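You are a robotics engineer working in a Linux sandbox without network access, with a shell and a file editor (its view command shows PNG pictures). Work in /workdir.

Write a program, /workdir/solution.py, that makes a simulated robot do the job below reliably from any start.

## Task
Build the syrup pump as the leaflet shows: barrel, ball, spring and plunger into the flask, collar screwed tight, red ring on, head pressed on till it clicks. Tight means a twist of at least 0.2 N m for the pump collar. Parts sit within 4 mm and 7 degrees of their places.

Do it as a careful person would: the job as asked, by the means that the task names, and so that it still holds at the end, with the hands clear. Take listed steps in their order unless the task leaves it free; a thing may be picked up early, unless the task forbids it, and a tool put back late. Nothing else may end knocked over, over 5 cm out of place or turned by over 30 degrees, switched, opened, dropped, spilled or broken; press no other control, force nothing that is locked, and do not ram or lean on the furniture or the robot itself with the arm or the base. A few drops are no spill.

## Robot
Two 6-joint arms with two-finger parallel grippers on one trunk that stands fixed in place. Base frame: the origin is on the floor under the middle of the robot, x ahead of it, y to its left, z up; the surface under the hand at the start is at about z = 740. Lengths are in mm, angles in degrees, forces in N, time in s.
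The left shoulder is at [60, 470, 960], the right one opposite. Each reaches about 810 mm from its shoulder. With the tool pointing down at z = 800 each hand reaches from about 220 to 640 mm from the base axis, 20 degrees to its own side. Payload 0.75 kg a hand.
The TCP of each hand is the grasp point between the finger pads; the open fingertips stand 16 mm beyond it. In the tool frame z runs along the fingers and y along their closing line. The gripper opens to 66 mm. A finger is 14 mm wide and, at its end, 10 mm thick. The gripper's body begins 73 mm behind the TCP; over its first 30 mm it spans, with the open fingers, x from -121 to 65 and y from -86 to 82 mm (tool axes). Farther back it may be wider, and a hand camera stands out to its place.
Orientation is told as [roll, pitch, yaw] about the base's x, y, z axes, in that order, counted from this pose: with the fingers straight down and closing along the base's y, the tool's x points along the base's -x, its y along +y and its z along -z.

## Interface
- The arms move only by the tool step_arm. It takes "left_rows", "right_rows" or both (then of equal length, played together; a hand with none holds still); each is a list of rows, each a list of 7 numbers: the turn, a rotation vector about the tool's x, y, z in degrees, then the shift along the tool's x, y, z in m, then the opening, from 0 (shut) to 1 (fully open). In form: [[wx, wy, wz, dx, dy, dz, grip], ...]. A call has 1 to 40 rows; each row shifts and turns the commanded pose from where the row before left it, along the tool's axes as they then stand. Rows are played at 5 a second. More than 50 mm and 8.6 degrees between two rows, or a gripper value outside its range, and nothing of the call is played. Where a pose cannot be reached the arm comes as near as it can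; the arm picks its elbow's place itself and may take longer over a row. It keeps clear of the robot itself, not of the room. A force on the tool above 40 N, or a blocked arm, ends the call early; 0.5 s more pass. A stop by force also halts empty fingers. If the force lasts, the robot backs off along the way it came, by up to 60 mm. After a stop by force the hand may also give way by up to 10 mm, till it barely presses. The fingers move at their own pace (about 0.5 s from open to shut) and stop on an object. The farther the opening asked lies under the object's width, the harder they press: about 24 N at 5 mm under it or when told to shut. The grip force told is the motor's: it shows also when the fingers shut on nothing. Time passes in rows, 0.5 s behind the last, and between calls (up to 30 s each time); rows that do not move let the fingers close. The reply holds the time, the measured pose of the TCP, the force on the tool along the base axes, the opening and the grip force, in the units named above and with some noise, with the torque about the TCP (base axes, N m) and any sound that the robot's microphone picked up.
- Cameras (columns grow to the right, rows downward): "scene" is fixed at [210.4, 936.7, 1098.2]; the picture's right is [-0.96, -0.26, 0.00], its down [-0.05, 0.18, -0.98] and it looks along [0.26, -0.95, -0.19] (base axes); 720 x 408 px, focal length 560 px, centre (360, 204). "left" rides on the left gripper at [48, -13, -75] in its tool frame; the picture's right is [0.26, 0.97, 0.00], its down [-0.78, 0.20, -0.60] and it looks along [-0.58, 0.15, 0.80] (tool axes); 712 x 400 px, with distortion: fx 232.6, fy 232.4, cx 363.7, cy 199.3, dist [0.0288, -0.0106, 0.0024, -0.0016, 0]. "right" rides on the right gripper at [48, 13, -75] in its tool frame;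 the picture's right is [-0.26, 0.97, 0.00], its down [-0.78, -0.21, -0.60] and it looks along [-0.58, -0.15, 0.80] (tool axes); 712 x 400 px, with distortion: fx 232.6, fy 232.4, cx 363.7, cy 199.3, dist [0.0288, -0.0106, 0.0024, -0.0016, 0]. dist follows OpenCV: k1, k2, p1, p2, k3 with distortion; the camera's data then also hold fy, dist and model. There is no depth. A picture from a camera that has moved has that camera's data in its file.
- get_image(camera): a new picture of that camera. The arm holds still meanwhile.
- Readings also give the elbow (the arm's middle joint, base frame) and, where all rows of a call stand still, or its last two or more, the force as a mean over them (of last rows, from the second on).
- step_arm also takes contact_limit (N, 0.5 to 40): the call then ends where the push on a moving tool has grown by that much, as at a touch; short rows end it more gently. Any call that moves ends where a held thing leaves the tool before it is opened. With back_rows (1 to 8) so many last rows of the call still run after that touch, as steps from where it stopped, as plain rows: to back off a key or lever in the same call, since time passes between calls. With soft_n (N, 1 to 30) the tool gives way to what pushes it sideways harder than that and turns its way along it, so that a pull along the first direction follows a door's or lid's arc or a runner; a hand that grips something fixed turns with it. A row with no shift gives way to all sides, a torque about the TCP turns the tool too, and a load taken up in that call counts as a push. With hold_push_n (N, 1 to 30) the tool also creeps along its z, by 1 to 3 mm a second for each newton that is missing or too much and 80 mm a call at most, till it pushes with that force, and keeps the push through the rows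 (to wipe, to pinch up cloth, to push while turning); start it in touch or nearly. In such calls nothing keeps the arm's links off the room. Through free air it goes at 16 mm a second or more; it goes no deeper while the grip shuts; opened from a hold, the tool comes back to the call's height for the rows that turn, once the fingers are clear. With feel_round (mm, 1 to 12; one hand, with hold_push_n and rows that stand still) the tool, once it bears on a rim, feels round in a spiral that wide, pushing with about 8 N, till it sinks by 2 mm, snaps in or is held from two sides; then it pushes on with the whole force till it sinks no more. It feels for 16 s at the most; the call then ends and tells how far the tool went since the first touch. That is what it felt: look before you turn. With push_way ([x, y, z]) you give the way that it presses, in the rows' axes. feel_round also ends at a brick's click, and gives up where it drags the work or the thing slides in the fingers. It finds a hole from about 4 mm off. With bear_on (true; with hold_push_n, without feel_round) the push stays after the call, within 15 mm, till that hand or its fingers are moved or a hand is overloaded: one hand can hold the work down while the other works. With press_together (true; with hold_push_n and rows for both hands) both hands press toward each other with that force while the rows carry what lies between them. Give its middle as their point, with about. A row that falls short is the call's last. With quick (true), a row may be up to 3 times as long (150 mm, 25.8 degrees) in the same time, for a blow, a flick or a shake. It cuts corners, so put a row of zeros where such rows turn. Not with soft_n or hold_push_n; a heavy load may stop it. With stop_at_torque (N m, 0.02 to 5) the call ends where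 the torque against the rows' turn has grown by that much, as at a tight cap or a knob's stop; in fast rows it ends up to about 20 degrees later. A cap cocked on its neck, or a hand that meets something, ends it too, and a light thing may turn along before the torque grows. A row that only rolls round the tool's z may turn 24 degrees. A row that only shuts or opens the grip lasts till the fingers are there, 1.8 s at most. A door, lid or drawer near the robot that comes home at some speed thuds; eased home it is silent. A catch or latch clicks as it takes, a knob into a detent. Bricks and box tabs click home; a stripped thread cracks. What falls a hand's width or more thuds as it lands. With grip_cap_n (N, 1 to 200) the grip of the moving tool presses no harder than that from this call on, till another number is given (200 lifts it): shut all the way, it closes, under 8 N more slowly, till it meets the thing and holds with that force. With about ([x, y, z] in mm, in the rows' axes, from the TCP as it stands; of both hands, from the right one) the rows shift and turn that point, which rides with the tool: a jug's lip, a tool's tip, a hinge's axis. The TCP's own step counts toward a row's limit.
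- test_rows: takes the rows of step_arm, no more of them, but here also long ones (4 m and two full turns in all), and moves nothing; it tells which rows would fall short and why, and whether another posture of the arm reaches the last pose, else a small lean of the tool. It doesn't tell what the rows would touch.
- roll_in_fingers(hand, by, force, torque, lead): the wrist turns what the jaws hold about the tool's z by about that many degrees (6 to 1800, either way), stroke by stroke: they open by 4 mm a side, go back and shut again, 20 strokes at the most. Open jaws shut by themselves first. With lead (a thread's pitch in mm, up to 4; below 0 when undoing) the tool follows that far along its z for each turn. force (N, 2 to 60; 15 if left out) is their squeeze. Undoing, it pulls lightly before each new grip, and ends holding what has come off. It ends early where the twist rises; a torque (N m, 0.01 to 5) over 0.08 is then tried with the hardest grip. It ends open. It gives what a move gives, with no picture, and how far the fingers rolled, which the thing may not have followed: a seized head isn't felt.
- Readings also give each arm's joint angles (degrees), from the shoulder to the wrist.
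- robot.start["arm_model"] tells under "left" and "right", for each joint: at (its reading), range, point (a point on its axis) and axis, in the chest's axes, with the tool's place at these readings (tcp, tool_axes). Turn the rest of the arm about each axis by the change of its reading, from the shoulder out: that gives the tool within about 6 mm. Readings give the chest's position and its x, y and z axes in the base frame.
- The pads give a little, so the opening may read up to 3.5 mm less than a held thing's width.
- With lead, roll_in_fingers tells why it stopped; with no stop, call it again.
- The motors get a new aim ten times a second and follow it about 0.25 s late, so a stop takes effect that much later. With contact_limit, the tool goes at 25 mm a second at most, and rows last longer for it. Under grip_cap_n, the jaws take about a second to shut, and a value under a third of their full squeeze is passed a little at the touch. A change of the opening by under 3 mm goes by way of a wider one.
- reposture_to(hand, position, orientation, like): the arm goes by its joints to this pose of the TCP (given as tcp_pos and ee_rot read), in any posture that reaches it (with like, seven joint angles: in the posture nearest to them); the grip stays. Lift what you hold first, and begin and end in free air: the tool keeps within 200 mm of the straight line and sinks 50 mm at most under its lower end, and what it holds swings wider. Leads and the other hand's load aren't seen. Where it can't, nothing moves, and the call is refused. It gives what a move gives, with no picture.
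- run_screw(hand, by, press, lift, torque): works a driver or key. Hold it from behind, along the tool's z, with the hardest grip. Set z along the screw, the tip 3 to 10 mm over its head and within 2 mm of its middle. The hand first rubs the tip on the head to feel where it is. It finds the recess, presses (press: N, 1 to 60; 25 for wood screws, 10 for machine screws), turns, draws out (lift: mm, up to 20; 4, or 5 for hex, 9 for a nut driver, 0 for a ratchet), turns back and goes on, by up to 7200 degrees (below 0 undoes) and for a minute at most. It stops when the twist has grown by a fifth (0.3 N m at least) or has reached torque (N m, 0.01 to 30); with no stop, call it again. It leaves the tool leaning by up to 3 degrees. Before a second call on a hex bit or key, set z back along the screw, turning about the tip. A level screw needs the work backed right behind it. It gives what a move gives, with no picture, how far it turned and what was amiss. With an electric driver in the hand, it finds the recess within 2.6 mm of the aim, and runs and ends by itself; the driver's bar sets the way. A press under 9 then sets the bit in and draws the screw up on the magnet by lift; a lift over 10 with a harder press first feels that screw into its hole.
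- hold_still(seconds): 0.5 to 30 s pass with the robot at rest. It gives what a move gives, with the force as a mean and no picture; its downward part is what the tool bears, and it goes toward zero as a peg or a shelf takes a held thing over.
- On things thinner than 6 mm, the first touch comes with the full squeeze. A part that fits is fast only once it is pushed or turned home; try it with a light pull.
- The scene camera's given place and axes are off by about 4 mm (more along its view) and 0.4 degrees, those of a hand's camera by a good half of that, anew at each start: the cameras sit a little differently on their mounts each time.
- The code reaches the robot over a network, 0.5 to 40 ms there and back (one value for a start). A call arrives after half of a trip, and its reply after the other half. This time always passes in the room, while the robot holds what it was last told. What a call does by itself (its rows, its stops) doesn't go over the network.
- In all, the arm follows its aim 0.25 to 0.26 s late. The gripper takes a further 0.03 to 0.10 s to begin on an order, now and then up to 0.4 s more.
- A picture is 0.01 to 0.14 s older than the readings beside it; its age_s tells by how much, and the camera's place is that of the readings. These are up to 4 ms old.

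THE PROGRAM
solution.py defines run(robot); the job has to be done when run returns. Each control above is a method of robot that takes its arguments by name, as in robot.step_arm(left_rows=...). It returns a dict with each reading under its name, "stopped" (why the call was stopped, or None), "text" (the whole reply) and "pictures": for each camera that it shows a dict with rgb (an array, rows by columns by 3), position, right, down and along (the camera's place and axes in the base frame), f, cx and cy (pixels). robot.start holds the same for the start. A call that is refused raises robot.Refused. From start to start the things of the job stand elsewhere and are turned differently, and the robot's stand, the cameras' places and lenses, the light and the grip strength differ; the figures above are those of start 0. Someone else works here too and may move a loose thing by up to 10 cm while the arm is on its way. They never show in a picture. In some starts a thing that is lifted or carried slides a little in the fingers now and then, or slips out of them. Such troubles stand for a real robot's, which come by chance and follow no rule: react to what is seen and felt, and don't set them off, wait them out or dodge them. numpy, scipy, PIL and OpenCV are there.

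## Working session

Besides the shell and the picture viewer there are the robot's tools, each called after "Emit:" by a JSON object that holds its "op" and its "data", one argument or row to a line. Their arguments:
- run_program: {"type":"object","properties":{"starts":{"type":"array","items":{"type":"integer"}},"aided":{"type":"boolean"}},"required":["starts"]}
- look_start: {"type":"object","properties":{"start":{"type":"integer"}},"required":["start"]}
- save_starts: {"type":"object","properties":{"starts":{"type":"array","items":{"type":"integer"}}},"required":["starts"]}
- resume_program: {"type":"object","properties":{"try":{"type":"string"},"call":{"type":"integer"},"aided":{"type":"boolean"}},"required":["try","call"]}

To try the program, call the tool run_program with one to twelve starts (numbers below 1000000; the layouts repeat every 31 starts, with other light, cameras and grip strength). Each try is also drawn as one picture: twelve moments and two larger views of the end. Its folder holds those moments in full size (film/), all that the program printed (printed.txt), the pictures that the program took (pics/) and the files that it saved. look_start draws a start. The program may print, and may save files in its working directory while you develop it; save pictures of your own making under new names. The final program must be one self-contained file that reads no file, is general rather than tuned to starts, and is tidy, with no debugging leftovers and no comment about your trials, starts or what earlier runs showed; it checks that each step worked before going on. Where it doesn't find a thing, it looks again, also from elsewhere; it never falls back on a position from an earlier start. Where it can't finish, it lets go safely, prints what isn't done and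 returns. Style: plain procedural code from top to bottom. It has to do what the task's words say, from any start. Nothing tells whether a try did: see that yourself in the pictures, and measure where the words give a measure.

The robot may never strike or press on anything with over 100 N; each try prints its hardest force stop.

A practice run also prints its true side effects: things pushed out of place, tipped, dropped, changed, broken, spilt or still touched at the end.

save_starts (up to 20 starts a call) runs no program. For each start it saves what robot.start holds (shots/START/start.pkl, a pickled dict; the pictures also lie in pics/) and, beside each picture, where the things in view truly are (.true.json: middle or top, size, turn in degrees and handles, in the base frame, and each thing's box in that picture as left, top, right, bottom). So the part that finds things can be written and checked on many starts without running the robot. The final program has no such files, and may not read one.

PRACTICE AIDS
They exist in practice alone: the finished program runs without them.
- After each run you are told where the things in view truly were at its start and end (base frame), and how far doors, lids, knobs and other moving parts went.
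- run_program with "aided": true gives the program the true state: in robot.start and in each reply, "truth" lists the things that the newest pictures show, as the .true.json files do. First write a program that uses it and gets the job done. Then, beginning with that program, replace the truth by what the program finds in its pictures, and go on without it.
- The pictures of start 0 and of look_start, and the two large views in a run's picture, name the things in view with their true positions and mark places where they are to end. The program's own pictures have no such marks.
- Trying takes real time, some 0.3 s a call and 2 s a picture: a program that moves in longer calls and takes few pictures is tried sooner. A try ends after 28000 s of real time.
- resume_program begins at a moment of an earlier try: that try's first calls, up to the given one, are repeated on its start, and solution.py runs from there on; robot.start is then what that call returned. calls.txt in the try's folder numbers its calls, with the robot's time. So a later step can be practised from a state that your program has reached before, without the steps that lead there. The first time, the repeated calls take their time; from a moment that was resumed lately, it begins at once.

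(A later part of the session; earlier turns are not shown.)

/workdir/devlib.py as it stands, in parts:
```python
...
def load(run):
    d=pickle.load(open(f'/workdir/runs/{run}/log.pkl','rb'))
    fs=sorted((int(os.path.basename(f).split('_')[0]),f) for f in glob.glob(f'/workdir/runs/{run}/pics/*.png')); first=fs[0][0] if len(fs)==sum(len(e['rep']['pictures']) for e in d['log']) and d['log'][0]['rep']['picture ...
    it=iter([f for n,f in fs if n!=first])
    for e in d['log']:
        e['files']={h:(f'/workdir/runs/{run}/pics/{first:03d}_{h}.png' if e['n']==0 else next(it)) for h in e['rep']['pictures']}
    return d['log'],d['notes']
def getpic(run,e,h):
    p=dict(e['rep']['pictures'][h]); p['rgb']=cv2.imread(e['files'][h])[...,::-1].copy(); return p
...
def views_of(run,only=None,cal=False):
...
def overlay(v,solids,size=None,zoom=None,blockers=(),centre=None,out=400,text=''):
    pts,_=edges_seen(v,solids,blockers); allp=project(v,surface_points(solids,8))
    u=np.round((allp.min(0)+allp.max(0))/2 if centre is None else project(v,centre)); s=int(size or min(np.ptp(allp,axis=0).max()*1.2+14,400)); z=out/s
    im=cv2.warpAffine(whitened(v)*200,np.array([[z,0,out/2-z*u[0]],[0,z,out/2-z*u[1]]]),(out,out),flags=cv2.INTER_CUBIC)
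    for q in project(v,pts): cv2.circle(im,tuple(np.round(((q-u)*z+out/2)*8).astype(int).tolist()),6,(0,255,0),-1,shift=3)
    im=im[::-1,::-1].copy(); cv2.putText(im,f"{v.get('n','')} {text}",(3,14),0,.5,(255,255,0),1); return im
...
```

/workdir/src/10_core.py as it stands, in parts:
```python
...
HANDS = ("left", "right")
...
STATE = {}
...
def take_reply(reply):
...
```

```bash
cd /workdir; cat > tmp/odd.py <<'E'
import sys,glob,re,os
for d in sorted(glob.glob(f'/workdir/runs/{sys.argv[1]}_start*'),key=lambda d:int(d.split('start')[1])):
    if len(sys.argv)>2 and d.split('start')[1] not in sys.argv[2:]: continue
    f=d+'/dev.txt' if os.path.exists(d+'/dev.txt') else d+'/printed.txt'
    print('#',d.split('/')[-1]); n=''; last=None; k=0
    for l in open(f):
        l=l.rstrip(); m=re.match(r'\[(\d+) \d+s\] (.*)',l); t=m.group(2) if m else l
        if m: n=m.group(1)
        show=(not m and not t.endswith('is in place')) or t.startswith(('search','SHOVE','  ->')) or (t.startswith('!!') and 'snap' not in t) or 'False' in t
        mm=re.match(r'sight \w+ moved \[(.*?)\]',t)
        if mm and max(abs(float(x)) for x in mm.group(1).split())>5: show=True
        mm=re.match(r'load \w+ like (\S+) d \[(.*?)\] lean (\S+)>(\S+)',t)
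        if mm and (max(abs(float(x)) for x in mm.group(2).split())>3 or 7<abs(float(mm.group(3))-float(mm.group(4)))<350): show=True
        mm=re.match(r'pump True d \[(.*?)\]',t)
        if mm and max(abs(float(x)) for x in mm.group(1).split())>3.5: show=True
        if show:
            if t==last: k+=1; continue
            if k: print('   x',k+1); k=0
            print(' ',n,t[:150]); last=t
    if k: print('   x',k+1)
E
python3 tmp/odd.py 028; grep -h "stroke twist" runs/028_start*/printed.txt | cut -c1-200 | grep -v "twist 0.0"
```

```text
# 028_start1
  140 load ball like 0.34 d [-3.16 -0.66 -5.53] lean -0.3>-0.3 y 0.0 w 9.9 <err [ 2.7  4.6 -6.6] tilt 1/93>
  155 sight ball moved [-1.52 -5.05 -0.91] ax [-0.  0.  1.] like 0.53
  301 the plunger is not in its place
  576 the head did not go on
# 028_start2
  180 the plunger is not in its place
# 028_start3
  458 the head did not go on
  502 the head is out of reach for turning
   x 12
  502 Not done: head, because the head could not be pressed home with its spout over the label
# 028_start4
  92 load barrel like 0.27 d [-4.82  0.02  4.21] lean 86.3>61.8 y -0.8 w 21.9 <err [ -4.5 -10.9  -4.5] tilt 24/34>
  104 the barrel did not go on
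  112 load barrel like 0.40 d [0.18 0.2  1.99] lean 61.8>43.3 y -0.6 w 22.0 <err [ -4.4 -10.9  -3.2] tilt 18/28>
  116 the barrel did not go on
  123 load barrel like 0.53 d [5.16 0.35 4.97] lean 43.3>28.0 y -1.5 w 22.1 <err [ 6.  -5.6  0. ] tilt 15/14>
  322 pump True d [ 1.25 -0.87 -3.65] like 0.49
  553 the head did not go on
# 028_start5
  212 the plunger is not in its place
  217 sight plunger moved [-0.03 -0.8  -5.3 ] ax [ 0. -0.  1.] like 0.38
  258 load collar like 0.43 d [-0.12  0.04  3.88] lean 0.6>0.9 y 0.3 w 41.5 <err [-5.3  1.   4.8] tilt 1/0>
# 028_start6
  82 load barrel like 0.32 d [-4.32 -0.14 -0.28] lean 81.4>82.3 y -0.0 w 21.7 <err [-1.9  4.3  1.8] tilt 1/0>
  208 load plunger like 0.24 d [-0.96  0.46 -1.32] lean -38.5>-29.2 y -0.3 w 8.3 <err [1.1 1.4 2.3] tilt 9/2>
  216 the plunger is not in its place
  229 load plunger like 0.42 d [ 2.06 -0.45  3.28] lean -5.1>-2.7 y -0.2 w 8.5 <err [-4.6  2.1  4.6] tilt 2/0>
  504 the head is not where it was
  511 search head
  524   -> [ 565.42 -278.64  754.5 ] ax[ 0.  0. -1.]
  752 Not done: head, because the head could not be put on
# 028_start7
  92 the barrel did not go on
   x 2
  121 load barrel like 0.54 d [-0.18  0.05 -0.16] lean 64.5>56.9 y 0.1 w 22.4 <err [0.6 4.  0.9] tilt 7/7>
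  194 something is in the way of the right hand
  200 sight spring moved [-12.45   0.95  -0.61] ax [ 1.  0. -0.] like 0.40
  230 sight spring moved [14.2  -8.08  0.74] ax [-0.77  0.64 -0.  ] like 0.32
  291 the plunger is not in its place
  297 sight plunger moved [ 0.66 -0.62 -6.59] ax [-0. -0.  1.] like 0.40
# 028_start8
  466 the head is out of reach for turning
   x 12
  466 Not done: head, because the head could not be pressed home with its spout over the label
# 028_start9
  579 the head is out of reach for turning
   x 12
  579 Not done: head, because the head could not be pressed home with its spout over the label
# 028_start10
  83 the left arm finds no clear way
   x 22
  108 Not done: barrel, ball, spring, plunger, collar, ring, head, because the barrel could not be put on
# 028_start11
  62 !! step_arm None stopped in row 2 (left hand): the held thing left the tool; the commanded pose is now the measured one
  62 the left arm was stopped: stopped in row 2 (left hand): the held thing left the tool; the commanded pose is now the measured one
  62 the barrel has slipped out of the fingers
  63 search barrel
  72   -> [494.83  37.87 754.25] ax[-0.05  1.    0.03]
  97 load barrel like 0.27 d [0.27 0.25 5.97] lean 93.5>92.0 y -0.5 w 22.3 <err [12.6  7.   1. ] tilt 1/0>
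  148 something is in the way of the left hand
  530 the head did not go on
# 028_start13
  187 the plunger is not in its place
  192 sight plunger moved [ 0.38 -0.24 -5.57] ax [-0. -0.  1.] like 0.34
  221 the plunger is not in its place
  235 load plunger like 0.48 d [ 1.38 -0.51  4.62] lean 0.3>3.0 y 0.2 w 8.6 <err [-3.1  8.   5.4] tilt 3/0>
  252 the plunger is not in its place
  265 load plunger like 0.41 d [ 2.61 -0.37  4.88] lean 0.1>2.2 y -0.6 w 8.7 <err [-3.2  9.   4.8] tilt 2/1>
  282 the plunger is not in its place
  295 load plunger like 0.38 d [ 1.1  -0.37  7.66] lean 0.2>2.7 y 0.1 w 8.4 <err [-2.7  8.5  5.1] tilt 3/0>
[491 701s] stroke twist 0.47 tq 0 0 15 11 10 11 10 13 14 10 13 10 59 -11 grip 29.4
[445 668s] stroke twist 0.38 tq -5 4 11 9 15 10 10 10 10 10 49 -1 grip 33.4
[495 703s] stroke twist 0.46 tq 2 1 8 7 13 10 6 6 10 12 9 8 28 53 -14 grip 33.3
[397 580s] stroke twist 0.4 tq -4 -10 6 6 5 10 9 9 13 8 7 13 33 50 -1 grip 33.2
[403 615s] stroke twist 0.4 tq -1 1 7 7 5 8 7 7 10 10 9 13 50 -17 grip 33.5
[499 799s] stroke twist 0.45000000000000007 tq 7 5 9 7 10 10 9 10 11 9 6 9 10 31 54 -5 grip 33.5
[417 624s] stroke twist 0.43000000000000005 tq 1 -4 15 19 12 10 10 14 10 7 31 53 -3 grip 33.3
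[456 679s] stroke twist 0.51 tq 2 -4 13 11 9 9 7 7 10 7 43 59 8 grip 33.3
[477 716s] stroke twist 0.4 tq 2 -10 11 13 11 10 10 11 11 9 9 10 51 6 grip 31.8
[391 563s] stroke twist 0.48 tq -1 0 9 13 13 9 8 12 8 9 26 26 20 44 58 6 grip 24.4
[473 720s] stroke twist 0.35000000000000003 tq -7 3 15 12 15 13 11 11 9 9 13 12 9 23 40 46 42 0 grip 33.8
```

```bash
cd /workdir && for s in 1 2 3 4 5 6 7 8 9 11 13; do echo "# $s"; grep -E "let go plunger|on pump plunger|on pump spring|in bore spring" runs/028_start$s/printed.txt | cut -c1-170; done
```

```text
# 1
[239 365s] in bore spring True <true d[0. 1.] low 99.0 tilt 0 relyaw 100>
[262 402s] let go plunger held at [ 0.27 -0.34  1.39] F [3.0, 3.2, -0.4]
[294 449s] let go plunger held at [ 0.09 -0.3   2.72] F [0.2, -1.0, 1.7]
[301 457s] on pump plunger True at [ -0.45   0.48 138.72] tilt 0.2 yaw -0.1 like 0.35 <true d[-1.  1.] low 129.0 tilt 0 relyaw 127>
[327 492s] let go plunger held at [ 1.04 -0.74  3.46] F [1.9, -1.2, 4.9]
[334 501s] on pump plunger True at [ -0.5    0.36 131.02] tilt 0.3 yaw -0.2 like 0.38 <true d[-1.  0.] low 129.0 tilt 0 relyaw 117>
# 2
[145 235s] in bore spring True <true d[-1.  0.] low 99.0 tilt 0 relyaw -55>
[173 278s] let go plunger held at [ 3.44 -1.22  3.38] F [2.0, 0.4, 2.6]
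[180 286s] on pump plunger True at [ -0.2    0.53 136.5 ] tilt 1.1 yaw 0.0 like 0.28 <true d[0. 1.] low 129.0 tilt 1 relyaw -103>
[207 318s] let go plunger held at [0.99 0.3  3.48] F [0.6, -0.6, 2.8]
[214 326s] on pump plunger True at [ -0.65  -0.16 130.13] tilt 3.0 yaw -0.1 like 0.42 <true d[1. 2.] low 129.0 tilt 3 relyaw -97>
# 3
[200 323s] in bore spring True <true d[0. 1.] low 99.0 tilt 0 relyaw -103>
[219 357s] let go plunger held at [0.32 0.72 1.  ] F [2.7, 3.6, -1.2]
[245 404s] let go plunger held at [ 0.99 -1.17  2.26] F [1.7, -0.1, 2.5]
[252 413s] on pump plunger True at [ -0.28  -0.17 129.71] tilt 0.3 yaw -0.4 like 0.48 <true d[-1. -1.] low 129.0 tilt 0 relyaw 46>
# 4
[263 462s] in bore spring True <true d[0. 1.] low 99.0 tilt 180 relyaw -63>
[284 497s] let go plunger held at [0.94 0.45 4.88] F [4.1, 7.6, 2.4]
[315 546s] let go plunger held at [ 0.42 -1.23  2.14] F [0.5, -0.3, 2.8]
[322 554s] on pump plunger True at [ -0.02  -0.45 130.26] tilt 0.3 yaw 0.8 like 0.39 <true d[-1. -1.] low 129.0 tilt 0 relyaw 24>
# 5
[171 281s] in bore spring True <true d[-1.  0.] low 99.0 tilt 0 relyaw -120>
[205 324s] let go plunger held at [ 1.52 -3.48  4.69] F [1.6, -2.6, 2.2]
[212 332s] on pump plunger True at [ -0.14   0.49 135.62] tilt 1.0 yaw 0.3 like 0.27 <true d[1. 1.] low 129.0 tilt 1 relyaw -13>
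[235 367s] let go plunger held at [ 0.58 -0.59  2.79] F [-0.1, -1.0, 2.3]
[242 376s] on pump plunger True at [  0.13  -0.18 129.94] tilt 0.8 yaw -0.6 like 0.39 <true d[1. 1.] low 129.0 tilt 1 relyaw -10>
# 6
[179 289s] in bore spring True <true d[1. 0.] low 99.0 tilt 0 relyaw -64>
[208 334s] let go plunger held at [ 4.18 -1.73  3.1 ] F [1.7, -0.9, 3.8]
[216 343s] on pump plunger True at [ -0.44   0.81 141.14] tilt 0.7 yaw 0.0 like 0.27 <true d[0. 1.] low 129.0 tilt 0 relyaw -43>
[236 378s] let go plunger held at [ 0.31 -0.54  4.01] F [-2.0, 2.8, 0.2]
[265 421s] let go plunger held at [ 1.34 -0.69  1.99] F [11.1, -7.4, 1.9]
[273 430s] on pump plunger True at [ -0.12  -0.35 130.1 ] tilt 0.4 yaw 0.1 like 0.41 <true d[ 1. -1.] low 129.0 tilt 0 relyaw -45>
# 7
[257 423s] in bore spring True <true d[-1.  0.] low 99.0 tilt 0 relyaw -15>
[284 462s] let go plunger held at [ 2.27 -1.4   2.51] F [1.6, -0.4, 1.1]
[291 471s] on pump plunger True at [ -0.58   0.15 138.31] tilt 0.3 yaw -0.1 like 0.27 <true d[-1.  0.] low 129.0 tilt 0 relyaw 174>
[314 504s] let go plunger held at [ 1.13 -0.68  3.7 ] F [0.6, 0.2, 2.4]
[322 514s] on pump plunger True at [ -0.2   -0.01 129.48] tilt 0.3 yaw 0.1 like 0.35 <true d[-1. -1.] low 129.0 tilt 0 relyaw 178>
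# 8
[166 266s] in bore spring True <true d[-2.  1.] low 99.0 tilt 0 relyaw -127>
[194 303s] let go plunger held at [ 3.35 -1.15  2.95] F [1.2, 0.2, 1.9]
[202 311s] on pump plunger True at [  0.46  -0.17 128.89] tilt 1.3 yaw -0.1 like 0.38 <true d[0. 0.] low 129.0 tilt 1 relyaw -71>
# 9
[226 370s] in bore spring True <true d[0. 0.] low 99.0 tilt 0 relyaw -87>
[251 410s] let go plunger held at [-0.95 -0.87  1.29] F [-1.5, -3.1, -0.7]
[280 458s] let go plunger held at [ 1.01 -0.04  1.02] F [1.7, -0.9, 1.8]
[287 467s] on pump plunger True at [ -0.62   0.65 129.93] tilt 0.2 yaw -0.3 like 0.39 <true d[0. 1.] low 129.0 tilt 0 relyaw -121>
# 11
[222 364s] in bore spring True <true d[-1.  1.] low 99.0 tilt 5 relyaw 142>
[243 402s] let go plunger held at [-2.2  -0.98  0.7 ] F [-0.4, -1.0, -0.9]
[277 449s] let go plunger held at [-0.29 -0.08  3.16] F [9.7, -7.1, 0.4]
[284 457s] on pump plunger True at [ -0.21   0.27 130.33] tilt 3.0 yaw -0.5 like 0.47 <true d[-2.  1.] low 129.0 tilt 3 relyaw -116>
# 13
[153 239s] in bore spring True <true d[1. 1.] low 99.0 tilt 0 relyaw -108>
[180 278s] let go plunger held at [ 2.97 -1.42  2.98] F [1.0, -0.5, 2.1]
[187 286s] on pump plunger True at [  0.23   0.58 137.84] tilt 1.0 yaw -0.4 like 0.26 <true d[0. 1.] low 129.0 tilt 1 relyaw -177>
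[214 319s] let go plunger held at [ 0.88 -0.41  3.29] F [0.9, -0.7, 4.2]
[221 328s] on pump plunger True at [ -0.01   0.23 140.42] tilt 0.9 yaw -0.0 like 0.36 <true d[0. 1.] low 129.0 tilt 0 relyaw -175>
[244 361s] let go plunger held at [ 0.76 -0.59  6.15] F [1.0, -1.4, 11.1]
[252 370s] on pump plunger True at [ -0.71  -0.33 142.26] tilt 1.8 yaw -0.1 like 0.29 <true d[-1. -2.] low 129.0 tilt 3 relyaw -172>
[274 404s] let go plunger held at [ 0.4  -0.62  4.41] F [1.1, 0.3, 9.1]
[282 415s] on pump plunger True at [  0.33  -0.03 141.53] tilt 0.9 yaw 0.0 like 0.39 <true d[0. 0.] low 129.0 tilt 0 relyaw -168>
[304 448s] let go plunger held at [ 1.4  -1.16  3.45] F [1.5, -1.1, 10.1]
[312 457s] on pump plunger True at [  0.29  -0.53 129.5 ] tilt 0.5 yaw -0.6 like 0.41 <true d[ 0. -1.] low 129.0 tilt 0 relyaw -169>
```

```bash
cd /workdir && cat tmp/pick.py; cat > tmp/multi.py <<'E'
from devlib import *
# multi.py RUN "starts" tag size cols [out] [every]
run,starts,tag,size,cols=sys.argv[1],eval(sys.argv[2]),sys.argv[3],int(sys.argv[4]),int(sys.argv[5]); out=int(sys.argv[6]) if len(sys.argv)>6 else 250
sl=eval(sys.argv[7]) if len(sys.argv)>7 else slice(None)
ims=[]
for st in starts:
    r=f'{run}_start{st}'; L,N=load(r); N=[n for n in N if n[0]==tag][sl]
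    V={v['n']:v for v in views_of(r,only=[n[1] for n in N],cal=True)}
    for t,n,pose,solids in N:
        v=V[n]; v['pose']=pose; ims.append(overlay(v,solids,size or None,out=out,text=f's{st}'))
show(ims,cols,gamma=1)
E
./py tmp/multi.py 028 "[1,2,5,13]" "on plunger" 130 6 260 "slice(0,4)"
```

```text
from devlib import *
run=sys.argv[1]; L,N=load(run); want=eval(sys.argv[2]); N=[n for n in N if n[1] in want and (len(sys.argv)<6 or n[0] in sys.argv[5].split(','))]
V={v['n']:v for v in views_of(run,only=[n[1] for n in N],cal=True)}; ims=[]
for tag,n,pose,solids in N:
    v=V[n]; w=dict(v,pose=pose); w['white']=whitened(v)
    if tag=='pump': ims.append(overlay(w,solids[1:] or solids,out=int(sys.argv[3]),text=tag,blockers=solids[:1],centre=solids[0][1][0]+[0,0,155],size=130))
    else: ims.append(overlay(w,solids,out=int(sys.argv[3]),text=tag))
show(ims,int(sys.argv[4]),gamma=.7)
```

View /workdir/tmp/a.png

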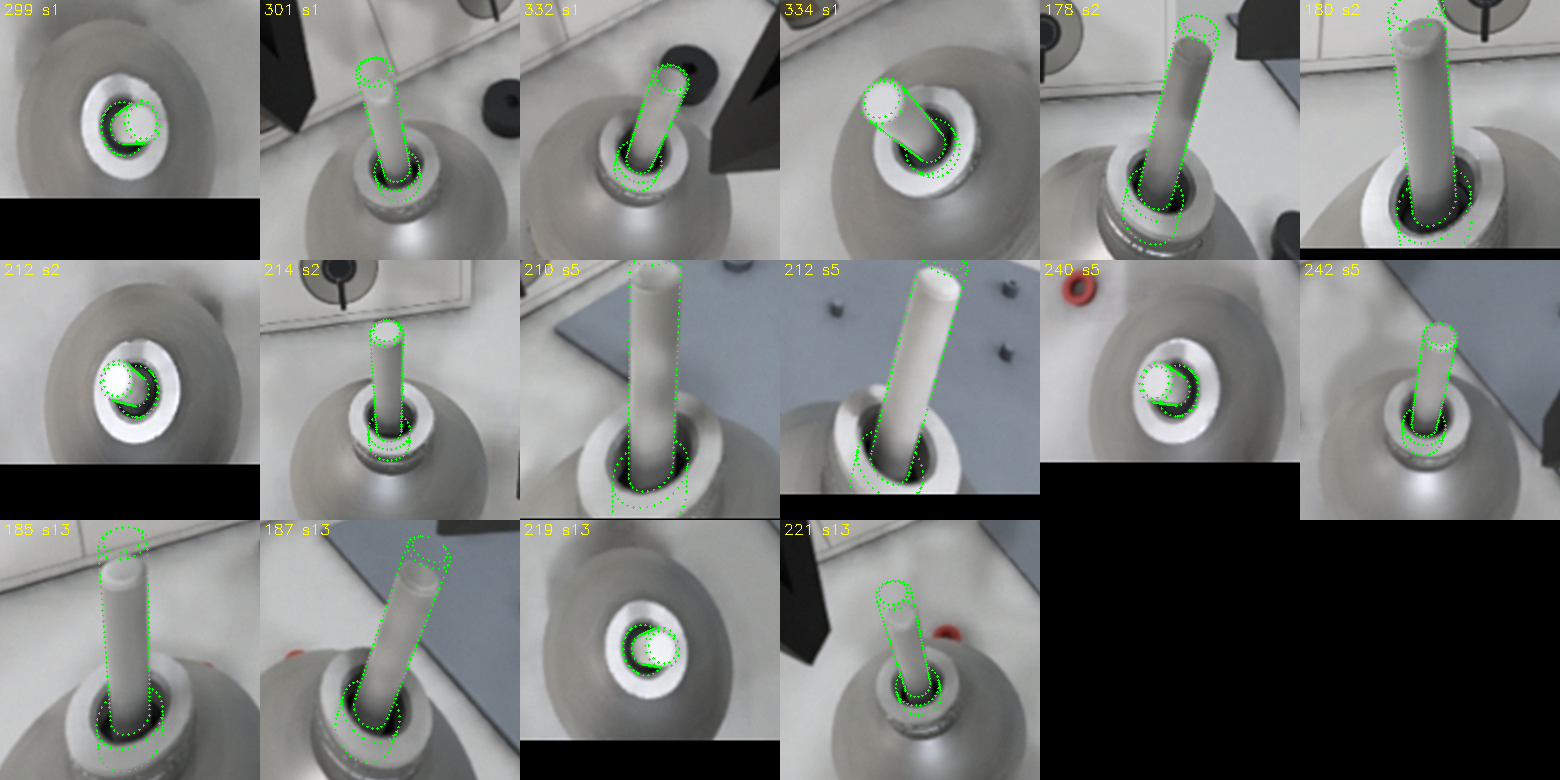

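```bash
cd /workdir && cat tmp/calls.py; sed -n '/== add head/,$p' runs/028_start6/printed.txt | head -12 | cut -c1-200; echo; sed -n 1,32p runs/028_start4/printed.txt | cut -c1-200 | grep -v found; echo;  sed -n 1,34p runs/028_start7/printed.txt | cut -c1-200 | grep -v found
```

```text
from devlib import *
run=sys.argv[1]; L,N=load(run); a=int(sys.argv[2]) if len(sys.argv)>2 else 0; b=int(sys.argv[3]) if len(sys.argv)>3 else 10**6; nm=sys.argv[4].split(',') if len(sys.argv)>4 else []
for e in L:
    r=e['rep']
    if not a<=e['n']<=b or 'left_tcp_pos' not in r: continue
    h='right' if 'right_rows' in e['kw'] or e['kw'].get('hand')=='right' or e['kw'].get('camera')=='right' else 'left'
    txt=' | '.join(l for l in r['text'].split('\n') if not l.startswith(('left_','right_','chest','time','left joints','right joints')))[:200]
    T={t['name'].split()[-1]:t for t in r.get('truth') or []}
    print(e['n'],e['name'][:6],h[0],len(e['kw'].get(h+'_rows',[])),'t%.0f'%r['time'],np.array(r[h+'_tcp_pos']),np.delete(r[h+'_joint angles'],2),'w',r[h+'_grip_width'],'F',r[h+'_ft_force'],[(n,T[n]['centre'],T[n]['tilt']) for n in nm if n in T] or '',txt if e['name']!='get_image' else '')
[504 753s] == add head
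the head is not where it was
[511 764s] regain
[511 764s] search head
[524 791s]   -> [ 565.42 -278.64  754.5 ] ax[ 0.  0. -1.]
[529 806s] sight head moved [ 0.01 -0.12  1.04] ax [ 0.  0. -1.] like 0.46
[529 806s] grip right cost 15.0 gap 30.0 pinch (22, 32) tilt 0
[537 820s] load head like 0.44 d [-0.03 -0.05 -1.25] lean -179.9>-179.8 y -0.1 w 30.5 <err [-0.8  3.8  1.1] tilt 180/180>
[537 820s] took head [('right', 30.5, 32.5)]
[537 820s] put down right
[539 831s] load head like 0.43 d [ 0.02  0.01 -0.07] lean -179.8>-179.8 y -0.1 w 30.5 <err [-2.9  3.1  4.1] tilt 179/180>
[542 836s] let go head held at [-0.1   0.43  3.06] F [0.4, 0.4, 0.9]

[50 64s] == add barrel
[55 100s] sight barrel moved [-0.73  1.13  2.1 ] ax [ 0.86 -0.51  0.07] like 0.52
[55 100s] grip right cost 6.5 gap 30.0 pinch (108, 23.5) tilt 0
[63 112s] load barrel like 0.46 d [ 0.2  -0.02 -0.68] lean -86.3>-86.8 y -0.4 w 22.6 <err [-2.7 -3.   3.8] tilt 87/87>
[63 112s] took barrel [('right', 22.6, 33.3)]
[63 112s] put down right
[66 124s] load barrel like 0.44 d [ 0.15  0.12 -0.18] lean -86.8>-87.2 y -0.3 w 22.6 <err [ 1.6 -3.5  2.7] tilt 87/86>
[72 131s] let go barrel held at [0.08 1.18 1.85] F [0.2, 1.6, 1.4]
[80 150s] sight barrel moved [ 0.64  2.13 -0.51] ax [-0.93  0.35  0.06] like 0.40
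[80 150s] grip left cost 1.3 gap 14.0 pinch (108, 23.5) tilt 0
[87 161s] load barrel like 0.37 d [-0.33  0.05 -1.22] lean 86.3>86.3 y -0.5 w 21.9 <err [ 1.5 -4.3  0.4] tilt 86/86>
[87 161s] took barrel [('left', 21.9, 33.4)]
[87 161s] put on barrel lean 86 angle 30 end 55
[92 172s] load barrel like 0.27 d [-4.82  0.02  4.21] lean 86.3>61.8 y -0.8 w 21.9 <err [ -4.5 -10.9  -4.5] tilt 24/34>
[92 172s] pump True d [ 2.11 -0.92 -0.39] like 0.49 
[104 189s] settle left [-1.12 -1.9   0.51]
the barrel did not go on
[106 195s] regain
[107 200s] put on barrel lean 62 angle 30 end 47
[112 207s] load barrel like 0.40 d [0.18 0.2  1.99] lean 61.8>43.3 y -0.6 w 22.0 <err [ -4.4 -10.9  -3.2] tilt 18/28>
[112 207s] pump True d [-0.86  0.35 -0.61] like 0.44 
[116 217s] settle left [-14.11  -5.5  -20.55]
the barrel did not go on
[117 222s] regain
[118 226s] put on barrel lean 43 angle 45 end 49
[123 231s] load barrel like 0.53 d [5.16 0.35 4.97] lean 43.3>28.0 y -1.5 w 22.1 <err [ 6.  -5.6  0. ] tilt 15/14>
[123 231s] pump True d [-0.65 -0.15  1.21] like 0.41 
[146 259s] load barrel like 0.46 d [ 0.04 -0.   -0.1 ] lean 28.0>28.2 y -1.5 w 21.9 <err [ 5.4 -5.5 -0.4] tilt 0/2>
[146 259s] let go barrel held at [ 1.82  0.75 34.36] F [2.4, -2.1, 2.4]
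[154 267s] pump True d [ 0.59 -0.17 -1.45] like 0.48 
[154 267s] on pump barrel True at [-1.02 -0.53 16.  ] tilt 0.4 yaw 0.2 like 0.61 <true d[0. 0.] low 15.0 tilt 0 relyaw -113>

[50 65s] == add barrel
[55 101s] sight barrel moved [-0.45  0.09  2.31] ax [0.69 0.72 0.06] like 0.58
[55 101s] grip right cost 12.1 gap 14.0 pinch (25, 8) tilt 5
[63 117s] load barrel like 0.22 d [-0.63 -0.14  0.86] lean -91.3>-91.6 y 0.1 w 6.7 <err [4.  6.7 1. ] tilt 87/87>
[63 117s] took barrel [('right', 6.7, 31.1)]
[63 117s] put down right
[66 126s] load barrel like 0.30 d [-0.25  0.2  -0.03] lean -91.6>-94.1 y -0.1 w 6.7 <err [ 3.   5.9 -1. ] tilt 89/86>
[71 133s] let go barrel held at [0.57 0.79 0.52] F [-0.3, 0.1, -2.0]
[79 149s] sight barrel moved [ 1.69 -1.18 -0.39] ax [-0.17  0.98  0.06] like 0.54
[79 149s] grip left cost 2.5 gap 30.0 pinch (108, 23.5) tilt 15
[87 162s] load barrel like 0.43 d [0.21 0.06 0.19] lean 71.2>71.1 y -0.3 w 22.4 <err [ 4.7  4.1 -0.6] tilt 87/87>
[87 162s] took barrel [('left', 22.4, 31.4)]
[87 162s] put on barrel lean 71 angle 60 end 53
[92 170s] load barrel like 0.54 d [-0.07 -0.11  0.1 ] lean 71.1>71.0 y -0.0 w 22.4 <err [0.3 3.9 1.5] tilt 0/0>
[92 170s] pump True d [ 0.63 -0.17 -0.93] like 0.48 
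the barrel did not go on
[98 185s] regain
[99 189s] put on barrel lean 71 angle 60 end 53
[104 195s] load barrel like 0.54 d [-0.13  0.   -0.38] lean 71.0>64.5 y 0.3 w 22.4 <err [0.2 3.7 1.5] tilt 6/6>
[104 195s] pump True d [-0.2  -0.39  0.21] like 0.48 
the barrel did not go on
[115 213s] regain
[116 218s] put on barrel lean 65 angle 60 end 53
[121 223s] load barrel like 0.54 d [-0.18  0.05 -0.16] lean 64.5>56.9 y 0.1 w 22.4 <err [0.6 4.  0.9] tilt 7/7>
[121 223s] pump True d [-0.97 -0.21  1.02] like 0.47 
[132 241s] load barrel like 0.35 d [ 0.05 -0.16  0.08] lean 56.9>56.7 y 0.4 w 22.4 <err [1.2 4.9 1.7] tilt 0/0>
[132 241s] let go barrel held at [ 0.19  0.63 41.38] F [-0.3, -1.3, 6.6]
[140 250s] pump True d [ 0.35 -0.33  0.37] like 0.43 
[140 250s] on pump barrel True at [ 1.63 -0.74 15.51] tilt 1.0 yaw 0.1 like 0.58 <true d[-1.  0.] low 15.0 tilt 0 relyaw 55>
the barrel is in place
[140 250s] == add ball
[145 260s] sight ball moved [ 0.34 -0.67 -1.6 ] ax [ 0. -0.  1.] like 0.50
[145 260s] grip left cost 3.8 gap 11.4 pinch (6, 12) tilt 10
```

View /workdir/runs/028_start6/film.png

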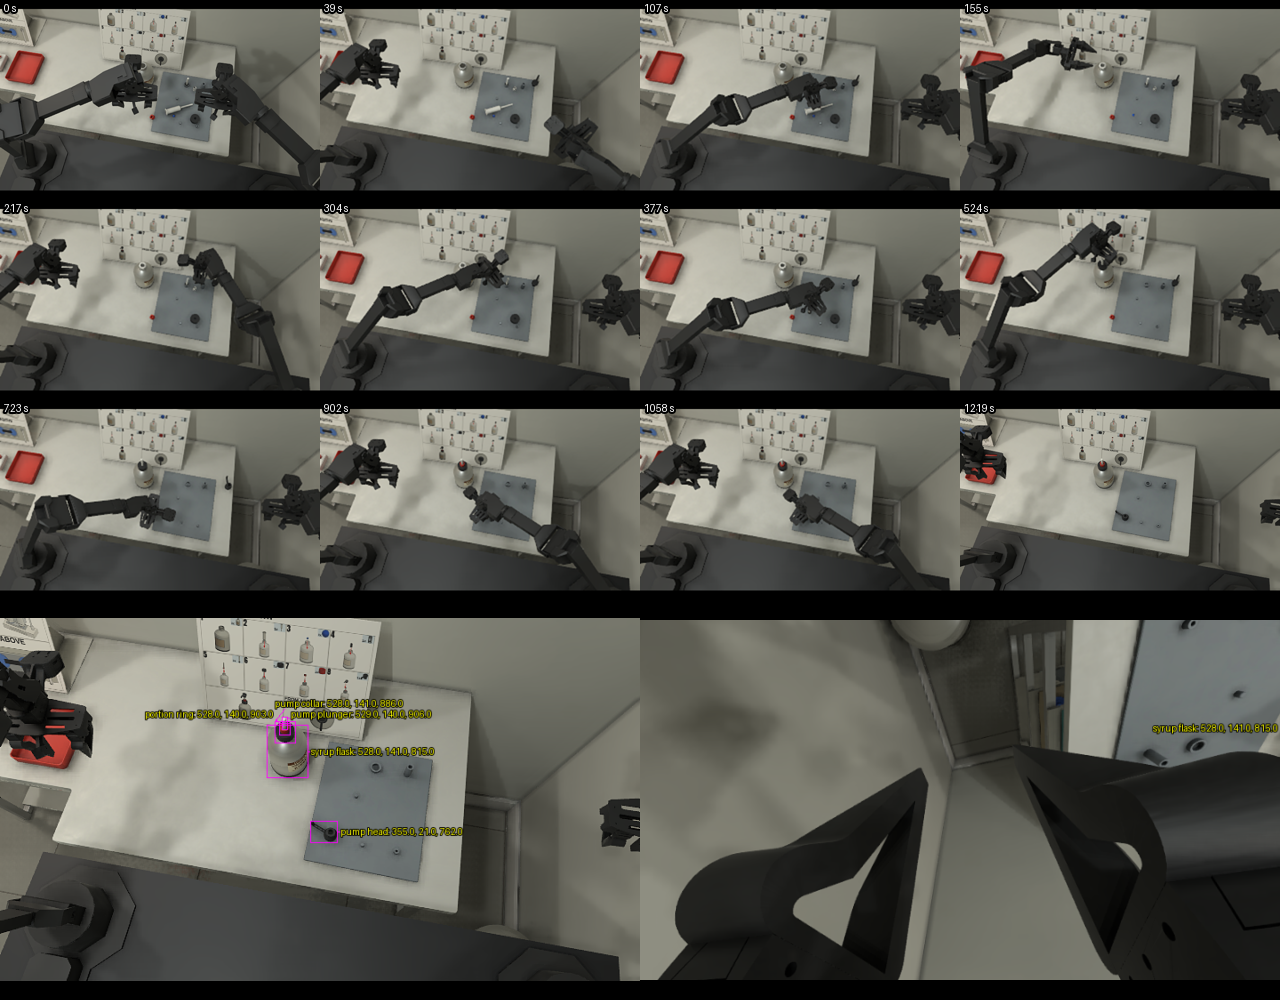

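```bash
cd /workdir && cat > tmp/hist.py <<'E'
from devlib import *
# hist.py RUN name from to : truth history
run,name=sys.argv[1:3]; a=int(sys.argv[3]) if len(sys.argv)>3 else 0; b=int(sys.argv[4]) if len(sys.argv)>4 else 10**6
last=None
for e in load(run)[0]:
    for t in e['rep'].get('truth') or []:
        if t['name'].split()[-1]==name and a<=e['n']<=b:
            v=np.r_[t['centre'],t['tilt'],t['yaw']]
            if last is None or abs(v-last).max()>1: print(e['n'],'%.0fs'%e['rep']['time'],v); last=v
E
./py tmp/hist.py 028_start6 head 0 530; ./py tmp/hist.py 028_start4 barrel 80 125;  ./py tmp/calls.py 028_start4 85 93 barrel; ./py tmp/calls.py 028_start11 58 63 barrel; ./py tmp/calls.py 028_start1 130 142 ball
```

```text
0 0s [ 582. -218.  762.    0.   71.]
484 722s [ 584. -278.  754.  180.  -77.]
85 step_a l 2 t159 [285.2  57.  759.5] [62.9 41.4 87.1 -4.3 53.8 49.5] w 21.9 F [0.6, -1.3, 1.7] [('barrel', [314.0, 41.0, 752.0], 86)] 
86 step_a l 6 t161 [286.2  56.8 781.8] [62.9 39.  86.7 -4.4 56.7 49.6] w 21.9 F [0.6, -0.2, -3.6] [('barrel', [315.0, 41.0, 774.0], 86)] 
88 step_a l 35 t170 [ 393.   142.3 1052.4] [ 69.5  28.   91.9 -86.8  98.1 -51.8] w 21.9 F [0.2, -0.1, 1.8] [('barrel', [423.0, 173.0, 1003.0], 34)] 
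90 repost l 0 t171 [ 393.1  142.5 1051.9] [ 69.5  28.   91.9 -86.7  98.1 -51.8] w 21.9 F [-0.8, -1.0, -1.3] [('barrel', [423.0, 173.0, 1002.0], 34)] 
91 step_a l 4 t172 [ 360.   127.7 1027.8] [ 74.   30.9  92.  -83.7 101.7 -48. ] w 21.9 F [0.3, 3.1, 1.3] [('barrel', [390.0, 159.0, 979.0], 34)] 
93 step_a l 9 t176 [ 399.   111.2 1032.1] [ 68.1  29.   76.6 -64.9  91.3 -65. ] w 21.9 F [-1.4, 2.9, 0.9] [('barrel', [410.0, 127.0, 972.0], 9)] 
58 step_a l 6 t112 [480.8  53.2 771. ] [ 48.5  63.8  40.2 -11.6  75.1 -33.4] w 39.0 F [0.8, -2.0, 2.1] [('barrel', [481.0, 36.0, 754.0], 88)] 
59 step_a l 5 t114 [480.6  54.4 760.8] [ 48.5  64.4  40.9 -11.9  73.8 -33.4] w 39.0 F [2.3, -1.7, 1.8] [('barrel', [481.0, 36.0, 754.0], 88)] 
60 step_a l 2 t115 [481.2  54.6 760.5] [ 48.5  64.4  40.9 -12.1  73.6 -33. ] w 22.3 F [-0.3, -0.1, 4.3] [('barrel', [482.0, 36.0, 754.0], 88)] 
61 step_a l 6 t117 [481.5  53.  784.3] [ 48.5  62.3  40.5 -11.8  75.8 -33.5] w 0.0 F [-0.1, 0.3, -3.0] [('barrel', [487.0, 35.0, 754.0], 88)] 
62 step_a l 7 t118 [483.3  51.5 787.6] [ 48.5  62.6  39.2 -11.8  76.6 -33.9] w 0.0 F [4.6, -5.0, 0.3] [('barrel', [487.0, 35.0, 754.0], 88)] stopped in row 2 (left hand): the held thing left the tool; the commanded pose is now the measured one
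63 step_a l 2 t119 [481.9  52.9 783.7] [ 48.5  62.6  40.  -11.8  76.1 -33.9] w 13.8 F [6.7, -7.9, -1.3] [('barrel', [487.0, 35.0, 754.0], 88)] 
130 step_a r 1 t216 [ 492.2 -105.6  764. ] [39.3 58.  52.5  2.5 70.  -4.3] w 28.1 F [2.6, 1.1, 9.0] [('ball', [488.0, -104.0, 754.0], 0)] head pan, tilt: [7.2, 56.4]
131 step_a r 1 t217 [ 492.2 -105.6  763.9] [39.3 57.9 52.7  2.5 69.8 -4.3] w 28.1 F [1.2, -0.8, 9.9] [('ball', [488.0, -104.0, 754.0], 0)] head pan, tilt: [7.2, 56.4]
132 step_a r 1 t218 [ 492.2 -105.6  764. ] [39.3 57.9 52.7  2.5 69.8 -4.3] w 28.1 F [-8.8, -9.2, 9.7] [('ball', [488.0, -104.0, 754.0], 0)] head pan, tilt: [7.2, 56.4]
133 step_a r 1 t219 [ 492.2 -105.6  763.9] [39.3 57.9 52.6  2.5 69.9 -4.3] w 28.2 F [-10.6, -11.1, 12.0] [('ball', [488.0, -104.0, 754.0], 0)] head pan, tilt: [7.2, 56.4]
134 step_a r 1 t219 [ 492.3 -105.5  763.9] [39.3 57.9 52.6  2.6 69.9 -4.3] w 28.3 F [-1.7, -2.4, 14.5] [('ball', [488.0, -104.0, 754.0], 0)] head pan, tilt: [7.2, 56.4]
135 step_a r 1 t220 [ 492.3 -105.5  763.9] [39.3 57.9 52.6  2.6 69.8 -4.3] w 28.3 F [-1.3, -2.7, 15.0] [('ball', [488.0, -104.0, 754.0], 0)] head pan, tilt: [7.2, 56.4]
136 step_a r 1 t221 [ 492.3 -105.5  763.9] [39.3 57.9 52.7  2.6 69.8 -4.3] w 28.1 F [-1.7, -3.2, 15.0] [('ball', [488.0, -104.0, 754.0], 0)] head pan, tilt: [7.2, 56.4]
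137 step_a r 1 t222 [ 492.3 -105.5  764. ] [39.3 57.9 52.7  2.6 69.8 -4.3] w 28.2 F [-6.4, -6.8, 13.5] [('ball', [488.0, -104.0, 754.0], 0)] head pan, tilt: [7.2, 56.4]
138 step_a r 2 t223 [ 495.4 -107.7  764.2] [38.8 58.  52.4  2.9 69.8 -4.3] w 9.9 F [-8.8, -11.4, 11.3] [('ball', [492.0, -108.0, 762.0], 93)] head pan, tilt: [7.2, 56.4]
139 step_a r 6 t224 [ 498.1 -105.   789.5] [38.8 56.  51.4  3.  72.1 -4.3] w 9.9 F [6.9, 5.5, -2.6] [('ball', [495.0, -106.0, 788.0], 93)] head pan, tilt: [7.2, 56.4]
141 step_a r 13 t230 [362.  -14.5 777.3] [55.7 52.2 61.3  2.3 67.2 -8. ] w 9.9 F [1.4, 1.8, 0.8] [('ball', [360.0, -16.0, 776.0], 94)] head pan, tilt: [7.2, 56.4]Traceback (most recent call last):
  File "/workdir/tmp/hist.py", line 9, in <module>
    if last is None or abs(v-last).max()>1: print(e['n'],'%.0fs'%e['rep']['time'],v); last=v
                                                                 ~~~~~~~~^^^^^^^^
KeyError: 'time'
```

```bash
cd /workdir && sed -i "s/e\['rep'\]\['time'\]/e['rep'].get('time',0)/" tmp/hist.py && cat >> devlib.py <<'E'
def restore(run,n,tag=None):
    """STATE as at the last snapshot up to call n, with the arms as at call n"""
    d=pickle.load(open(f'/workdir/runs/{run}/log.pkl','rb')); L,_=load(run)
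    s=[s for s in d['snaps'] if s[0]<=n and (tag is None or s[1]==tag)][-1]; STATE.clear(); STATE.update(s[2])
    for h in HANDS: STATE[h]['first picture']=getpic(run,L[0],h)
    take_reply([e for e in L if e['n']<=n and 'left_tcp_pos' in e['rep']][-1]['rep']); return s[:2]
E
./py tmp/calls.py 028_start10 82 92 | cut -c1-130; ./py tmp/calls.py 028_start7 92 99 barrel | cut -c1-170; ./py tmp/calls.py 028_start7 184 194 spring | cut -c1-170;  ./py tmp/calls.py 028_start11 140 149 ball | cut -c1-170; sed -n '/== add spring/,/put on spring/p' runs/028_start7/printed.txt | cut -c1-150
```

```text
82 step_a l 7 t150 [370.7 278.6 905.9] [  0.1  42.7 123.8  92.2 106.8  12.8] w 22.3 F [0.2, -1.2, 3.3]  
84 step_a l 2 t152 [370.7 278.5 904.2] [  0.   43.1 123.6  92.1 106.8  12.8] w 35.5 F [-2.7, 0.1, 3.0]  
85 step_a l 8 t154 [370.8 278.6 937.5] [  0.   36.5 126.   93.6 106.6  17.2] w 35.5 F [3.7, 0.6, -4.9]  
86 step_a l 2 t155 [370.9 278.6 937.6] [  0.1  36.5 126.1  93.7 106.5  17.2] w 66.0 F [1.7, 0.1, -3.4]  
87 repost l 0 t156 [370.9 278.6 937.6] [  0.1  36.5 126.1  93.7 106.5  17.2] w 66.0 F [0.4, -0.6, -1.5]  
88 step_a l 2 t157 [370.9 278.6 937.7] [  0.1  36.5 126.1  93.7 106.5  17.2] w 66.0 F [0.1, -0.2, -0.5]  
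89 step_a l 2 t159 [370.9 278.6 937.7] [  0.1  36.5 126.1  93.7 106.5  17.2] w 66.0 F [-0.4, -0.3, -0.3]  
90 step_a l 2 t161 [371.  278.6 937.8] [  0.1  36.4 126.   93.7 106.5  17.2] w 66.0 F [0.2, -1.0, -0.3]  
91 step_a l 2 t163 [371.  278.6 937.8] [  0.1  36.4 126.   93.7 106.5  17.2] w 66.0 F [-0.1, 0.0, -0.8]  
92 step_a l 2 t165 [371.  278.6 937.8] [  0.1  36.4 126.   93.6 106.5  17.2] w 66.0 F [-0.4, -0.2, -0.6]  
93 step_a l 4 t172 [ 461.6  227.1 1010.1] [ 53.3  34.9  74.4 -65.1 102.8 -59.9] w 22.4 F [-3.7, 5.0, -0.9] [('barrel', [466.0, 240.0, 970.0], 1)] 
94 step_a l 4 t174 [462.  228.  998.8] [ 53.2  35.7  75.5 -65.  102.  -58.2] w 22.4 F [0.2, -0.8, 0.6] [('barrel', [466.0, 241.0, 959.0], 0)] 
95 step_a l 7 t176 [461.8 228.2 987.2] [ 53.2  36.6  76.2 -64.7 101.5 -56.7] w 22.4 F [0.6, -0.4, 0.8] [('barrel', [466.0, 241.0, 947.0], 0)] 
96 step_a l 18 t180 [461.9 227.9 935. ] [ 53.2  41.3  78.4 -63.4  98.3 -50.6] w 22.4 F [-0.7, 0.3, 1.8] [('barrel', [466.0, 241.0, 895.0], 0)] 
97 step_a l 8 t182 [461.8 228.4 923.8] [ 53.2  42.4  78.9 -63.4  97.6 -49.1] w 22.4 F [1.7, -1.8, 1.4] [('barrel', [466.0, 241.0, 884.0], 0)] 
98 step_a l 10 t185 [461.8 228.  903.1] [ 53.2  44.8  78.9 -63.3  96.7 -46.7] w 22.4 F [-4.4, 2.6, 6.8] [('barrel', [466.0, 241.0, 864.0], 0)] 
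99 step_a l 19 t189 [444.2 199.2 987.2] [ 56.6  39.9  70.5 -63.9 106.3 -56.8] w 22.4 F [2.1, 2.3, -3.7] [('barrel', [450.0, 214.0, 947.0], 3)] 
184 step_a r 1 t313 [ 261.4 -104.7  765.5] [57.6 35.7 97.8  9.1 53.9 54.4] w 30.4 F [0.0, -5.3, 9.1] [('spring', [247.0, -96.0, 747.0], 90)] 
185 step_a r 1 t314 [ 261.4 -104.6  765.5] [57.6 35.7 97.8  9.2 53.9 54.4] w 30.3 F [-0.7, -6.1, 10.4] [('spring', [247.0, -96.0, 747.0], 90)] 
186 step_a r 6 t316 [ 261.7 -103.6  765.2] [57.6 35.9 97.5  9.3 54.  54.2] w 28.8 F [-8.9, -15.9, 24.6] [('spring', [247.0, -96.0, 747.0], 90)] 
187 step_a r 1 t316 [ 261.7 -103.6  765.2] [57.6 35.9 97.5  9.3 54.  54.2] w 28.7 F [-5.3, -14.2, 22.4] [('spring', [247.0, -96.0, 747.0], 90)] 
188 step_a r 1 t317 [ 261.7 -103.4  765.2] [57.5 35.9 97.5  9.7 54.1 53.8] w 28.6 F [-7.8, -19.0, 28.5] [('spring', [247.0, -96.0, 747.0], 90)] 
189 step_a r 1 t318 [ 261.7 -103.3  765.2] [57.5 36.  97.5  9.7 54.1 53.8] w 28.2 F [-8.3, -21.3, 29.5] [('spring', [247.0, -96.0, 747.0], 90)] 
190 step_a r 1 t318 [ 261.7 -103.3  765.2] [57.4 36.1 97.3  9.9 54.4 53.8] w 28.2 F [-7.4, -20.9, 29.4] [('spring', [247.0, -96.0, 747.0], 90)] 
191 step_a r 1 t319 [ 261.7 -103.3  765.2] [57.4 36.1 97.3  9.9 54.4 53.8] w 28.2 F [-6.1, -16.9, 29.1] [('spring', [247.0, -96.0, 747.0], 90)] 
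192 step_a r 1 t320 [ 261.8 -103.4  765.2] [57.4 36.1 97.3  9.8 54.4 53.8] w 28.7 F [-7.6, -16.1, 30.0] [('spring', [247.0, -96.0, 747.0], 90)] 
193 step_a r 1 t321 [ 261.8 -103.5  765.3] [57.4 36.1 97.3  9.7 54.4 53.8] w 28.7 F [-5.4, -15.3, 28.6] [('spring', [247.0, -96.0, 747.0], 90)] 
194 step_a r 1 t322 [ 261.8 -103.3  765.2] [57.3 36.1 97.3 10.  54.4 53.6] w 28.3 F [-6.6, -17.0, 28.4] [('spring', [247.0, -96.0, 747.0], 90)] 
140 step_a l 4 t262 [325.4  18.1 763.1] [59.7 49.6 69.6 -0.2 62.2  2.8] w 28.2 F [-6.9, 12.1, 11.0] [('ball', [323.0, 18.0, 746.0], 14)] 
141 step_a l 1 t263 [325.4  18.2 763.1] [59.6 49.6 69.6 -0.2 62.2  2.8] w 27.9 F [-6.8, 9.8, 9.8] [('ball', [323.0, 18.0, 746.0], 14)] 
142 step_a l 1 t264 [325.4  18.2 763.1] [59.6 49.6 69.6 -0.2 62.2  2.8] w 27.9 F [-5.0, 9.3, 12.5] [('ball', [323.0, 18.0, 746.0], 14)] 
143 step_a l 1 t265 [325.5  18.1 763.1] [59.6 49.6 69.6 -0.2 62.2  2.8] w 27.9 F [-7.2, 11.3, 14.7] [('ball', [323.0, 18.0, 746.0], 14)] 
144 step_a l 1 t265 [325.5  18.1 763.1] [59.6 49.6 69.6 -0.2 62.2  2.8] w 27.9 F [-7.0, 11.8, 15.4] [('ball', [323.0, 18.0, 746.0], 14)] 
145 step_a l 1 t266 [325.6  18.  763.2] [59.7 49.6 69.6 -0.5 62.2  2.8] w 28.2 F [-10.0, 14.0, 16.4] [('ball', [323.0, 18.0, 746.0], 14)] 
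146 step_a l 1 t267 [325.6  18.  763.2] [59.8 49.6 69.5 -0.5 62.2  2.8] w 28.1 F [-10.2, 15.8, 17.6] [('ball', [323.0, 18.0, 746.0], 14)] 
147 step_a l 1 t268 [325.6  18.  763.2] [59.8 49.6 69.5 -0.5 62.3  2.8] w 28.1 F [-11.2, 16.7, 16.8] [('ball', [323.0, 18.0, 746.0], 14)] 
148 step_a l 1 t268 [325.6  17.9 763.2] [59.8 49.7 69.4 -0.6 62.3  2.8] w 28.1 F [-9.9, 16.3, 17.1] [('ball', [323.0, 18.0, 746.0], 14)] 
149 step_a l 8 t270 [325.6  18.1 798.9] [59.8 46.3 68.6 -0.7 66.9  2.8] w 27.8 F [-0.3, 0.9, -3.2] [('ball', [323.0, 18.0, 746.0], 14)] 
[172 295s] == add spring
[179 306s] sight spring moved [-2.98  0.23 -1.26] ax [ 1.   -0.03 -0.  ] like 0.26
[179 306s] grip right cost 12.2 gap 20.5 pinch (22, 15.2) tilt 10
[185 314s] settle left [-0.47  1.33 -0.97]
[194 322s] settle left [-0.83 -0.03 -9.72]
something is in the way of the right hand
[194 322s] regain
[200 330s] sight spring moved [-12.45   0.95  -0.61] ax [ 1.  0. -0.] like 0.40
[200 330s] grip right cost 13.5 gap 16.3 pinch (22, 15.2) tilt 15
[212 344s] settle left [-0.31 -1.4  -2.41]
[215 347s] load spring like 0.24 d [0.13 0.   0.01] lean -75.0>-75.0 y -0.0 w 14.2 <err [-8.5  3.6 -2.6] tilt 90/93>
[215 347s] took spring [('right', 14.2, 30.9)]
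[215 347s] put down right
[218 356s] load spring like 0.10 d [-0. -0.  0.] lean 105.0>105.0 y -0.0 w 14.1 <err [-7.8 11.9 -1.6] tilt 90/93>
[222 363s] let go spring held at [1.39 0.4  0.18] F [-1.2, -2.1, 0.2]
[230 378s] sight spring moved [14.2  -8.08  0.74] ax [-0.77  0.64 -0.  ] like 0.32
[230 378s] grip left cost 5.3 gap 30.0 pinch (22, 15.2) tilt 0
[239 390s] load spring like 0.31 d [-0.05 -0.17  0.01] lean 89.9>89.9 y 0.0 w 14.6 <err [3.9 1.6 0.6] tilt 90/90>
[239 390s] took spring [('left', 14.6, 31.0)]
[239 390s] put on spring lean 90 angle 45 end 143
```

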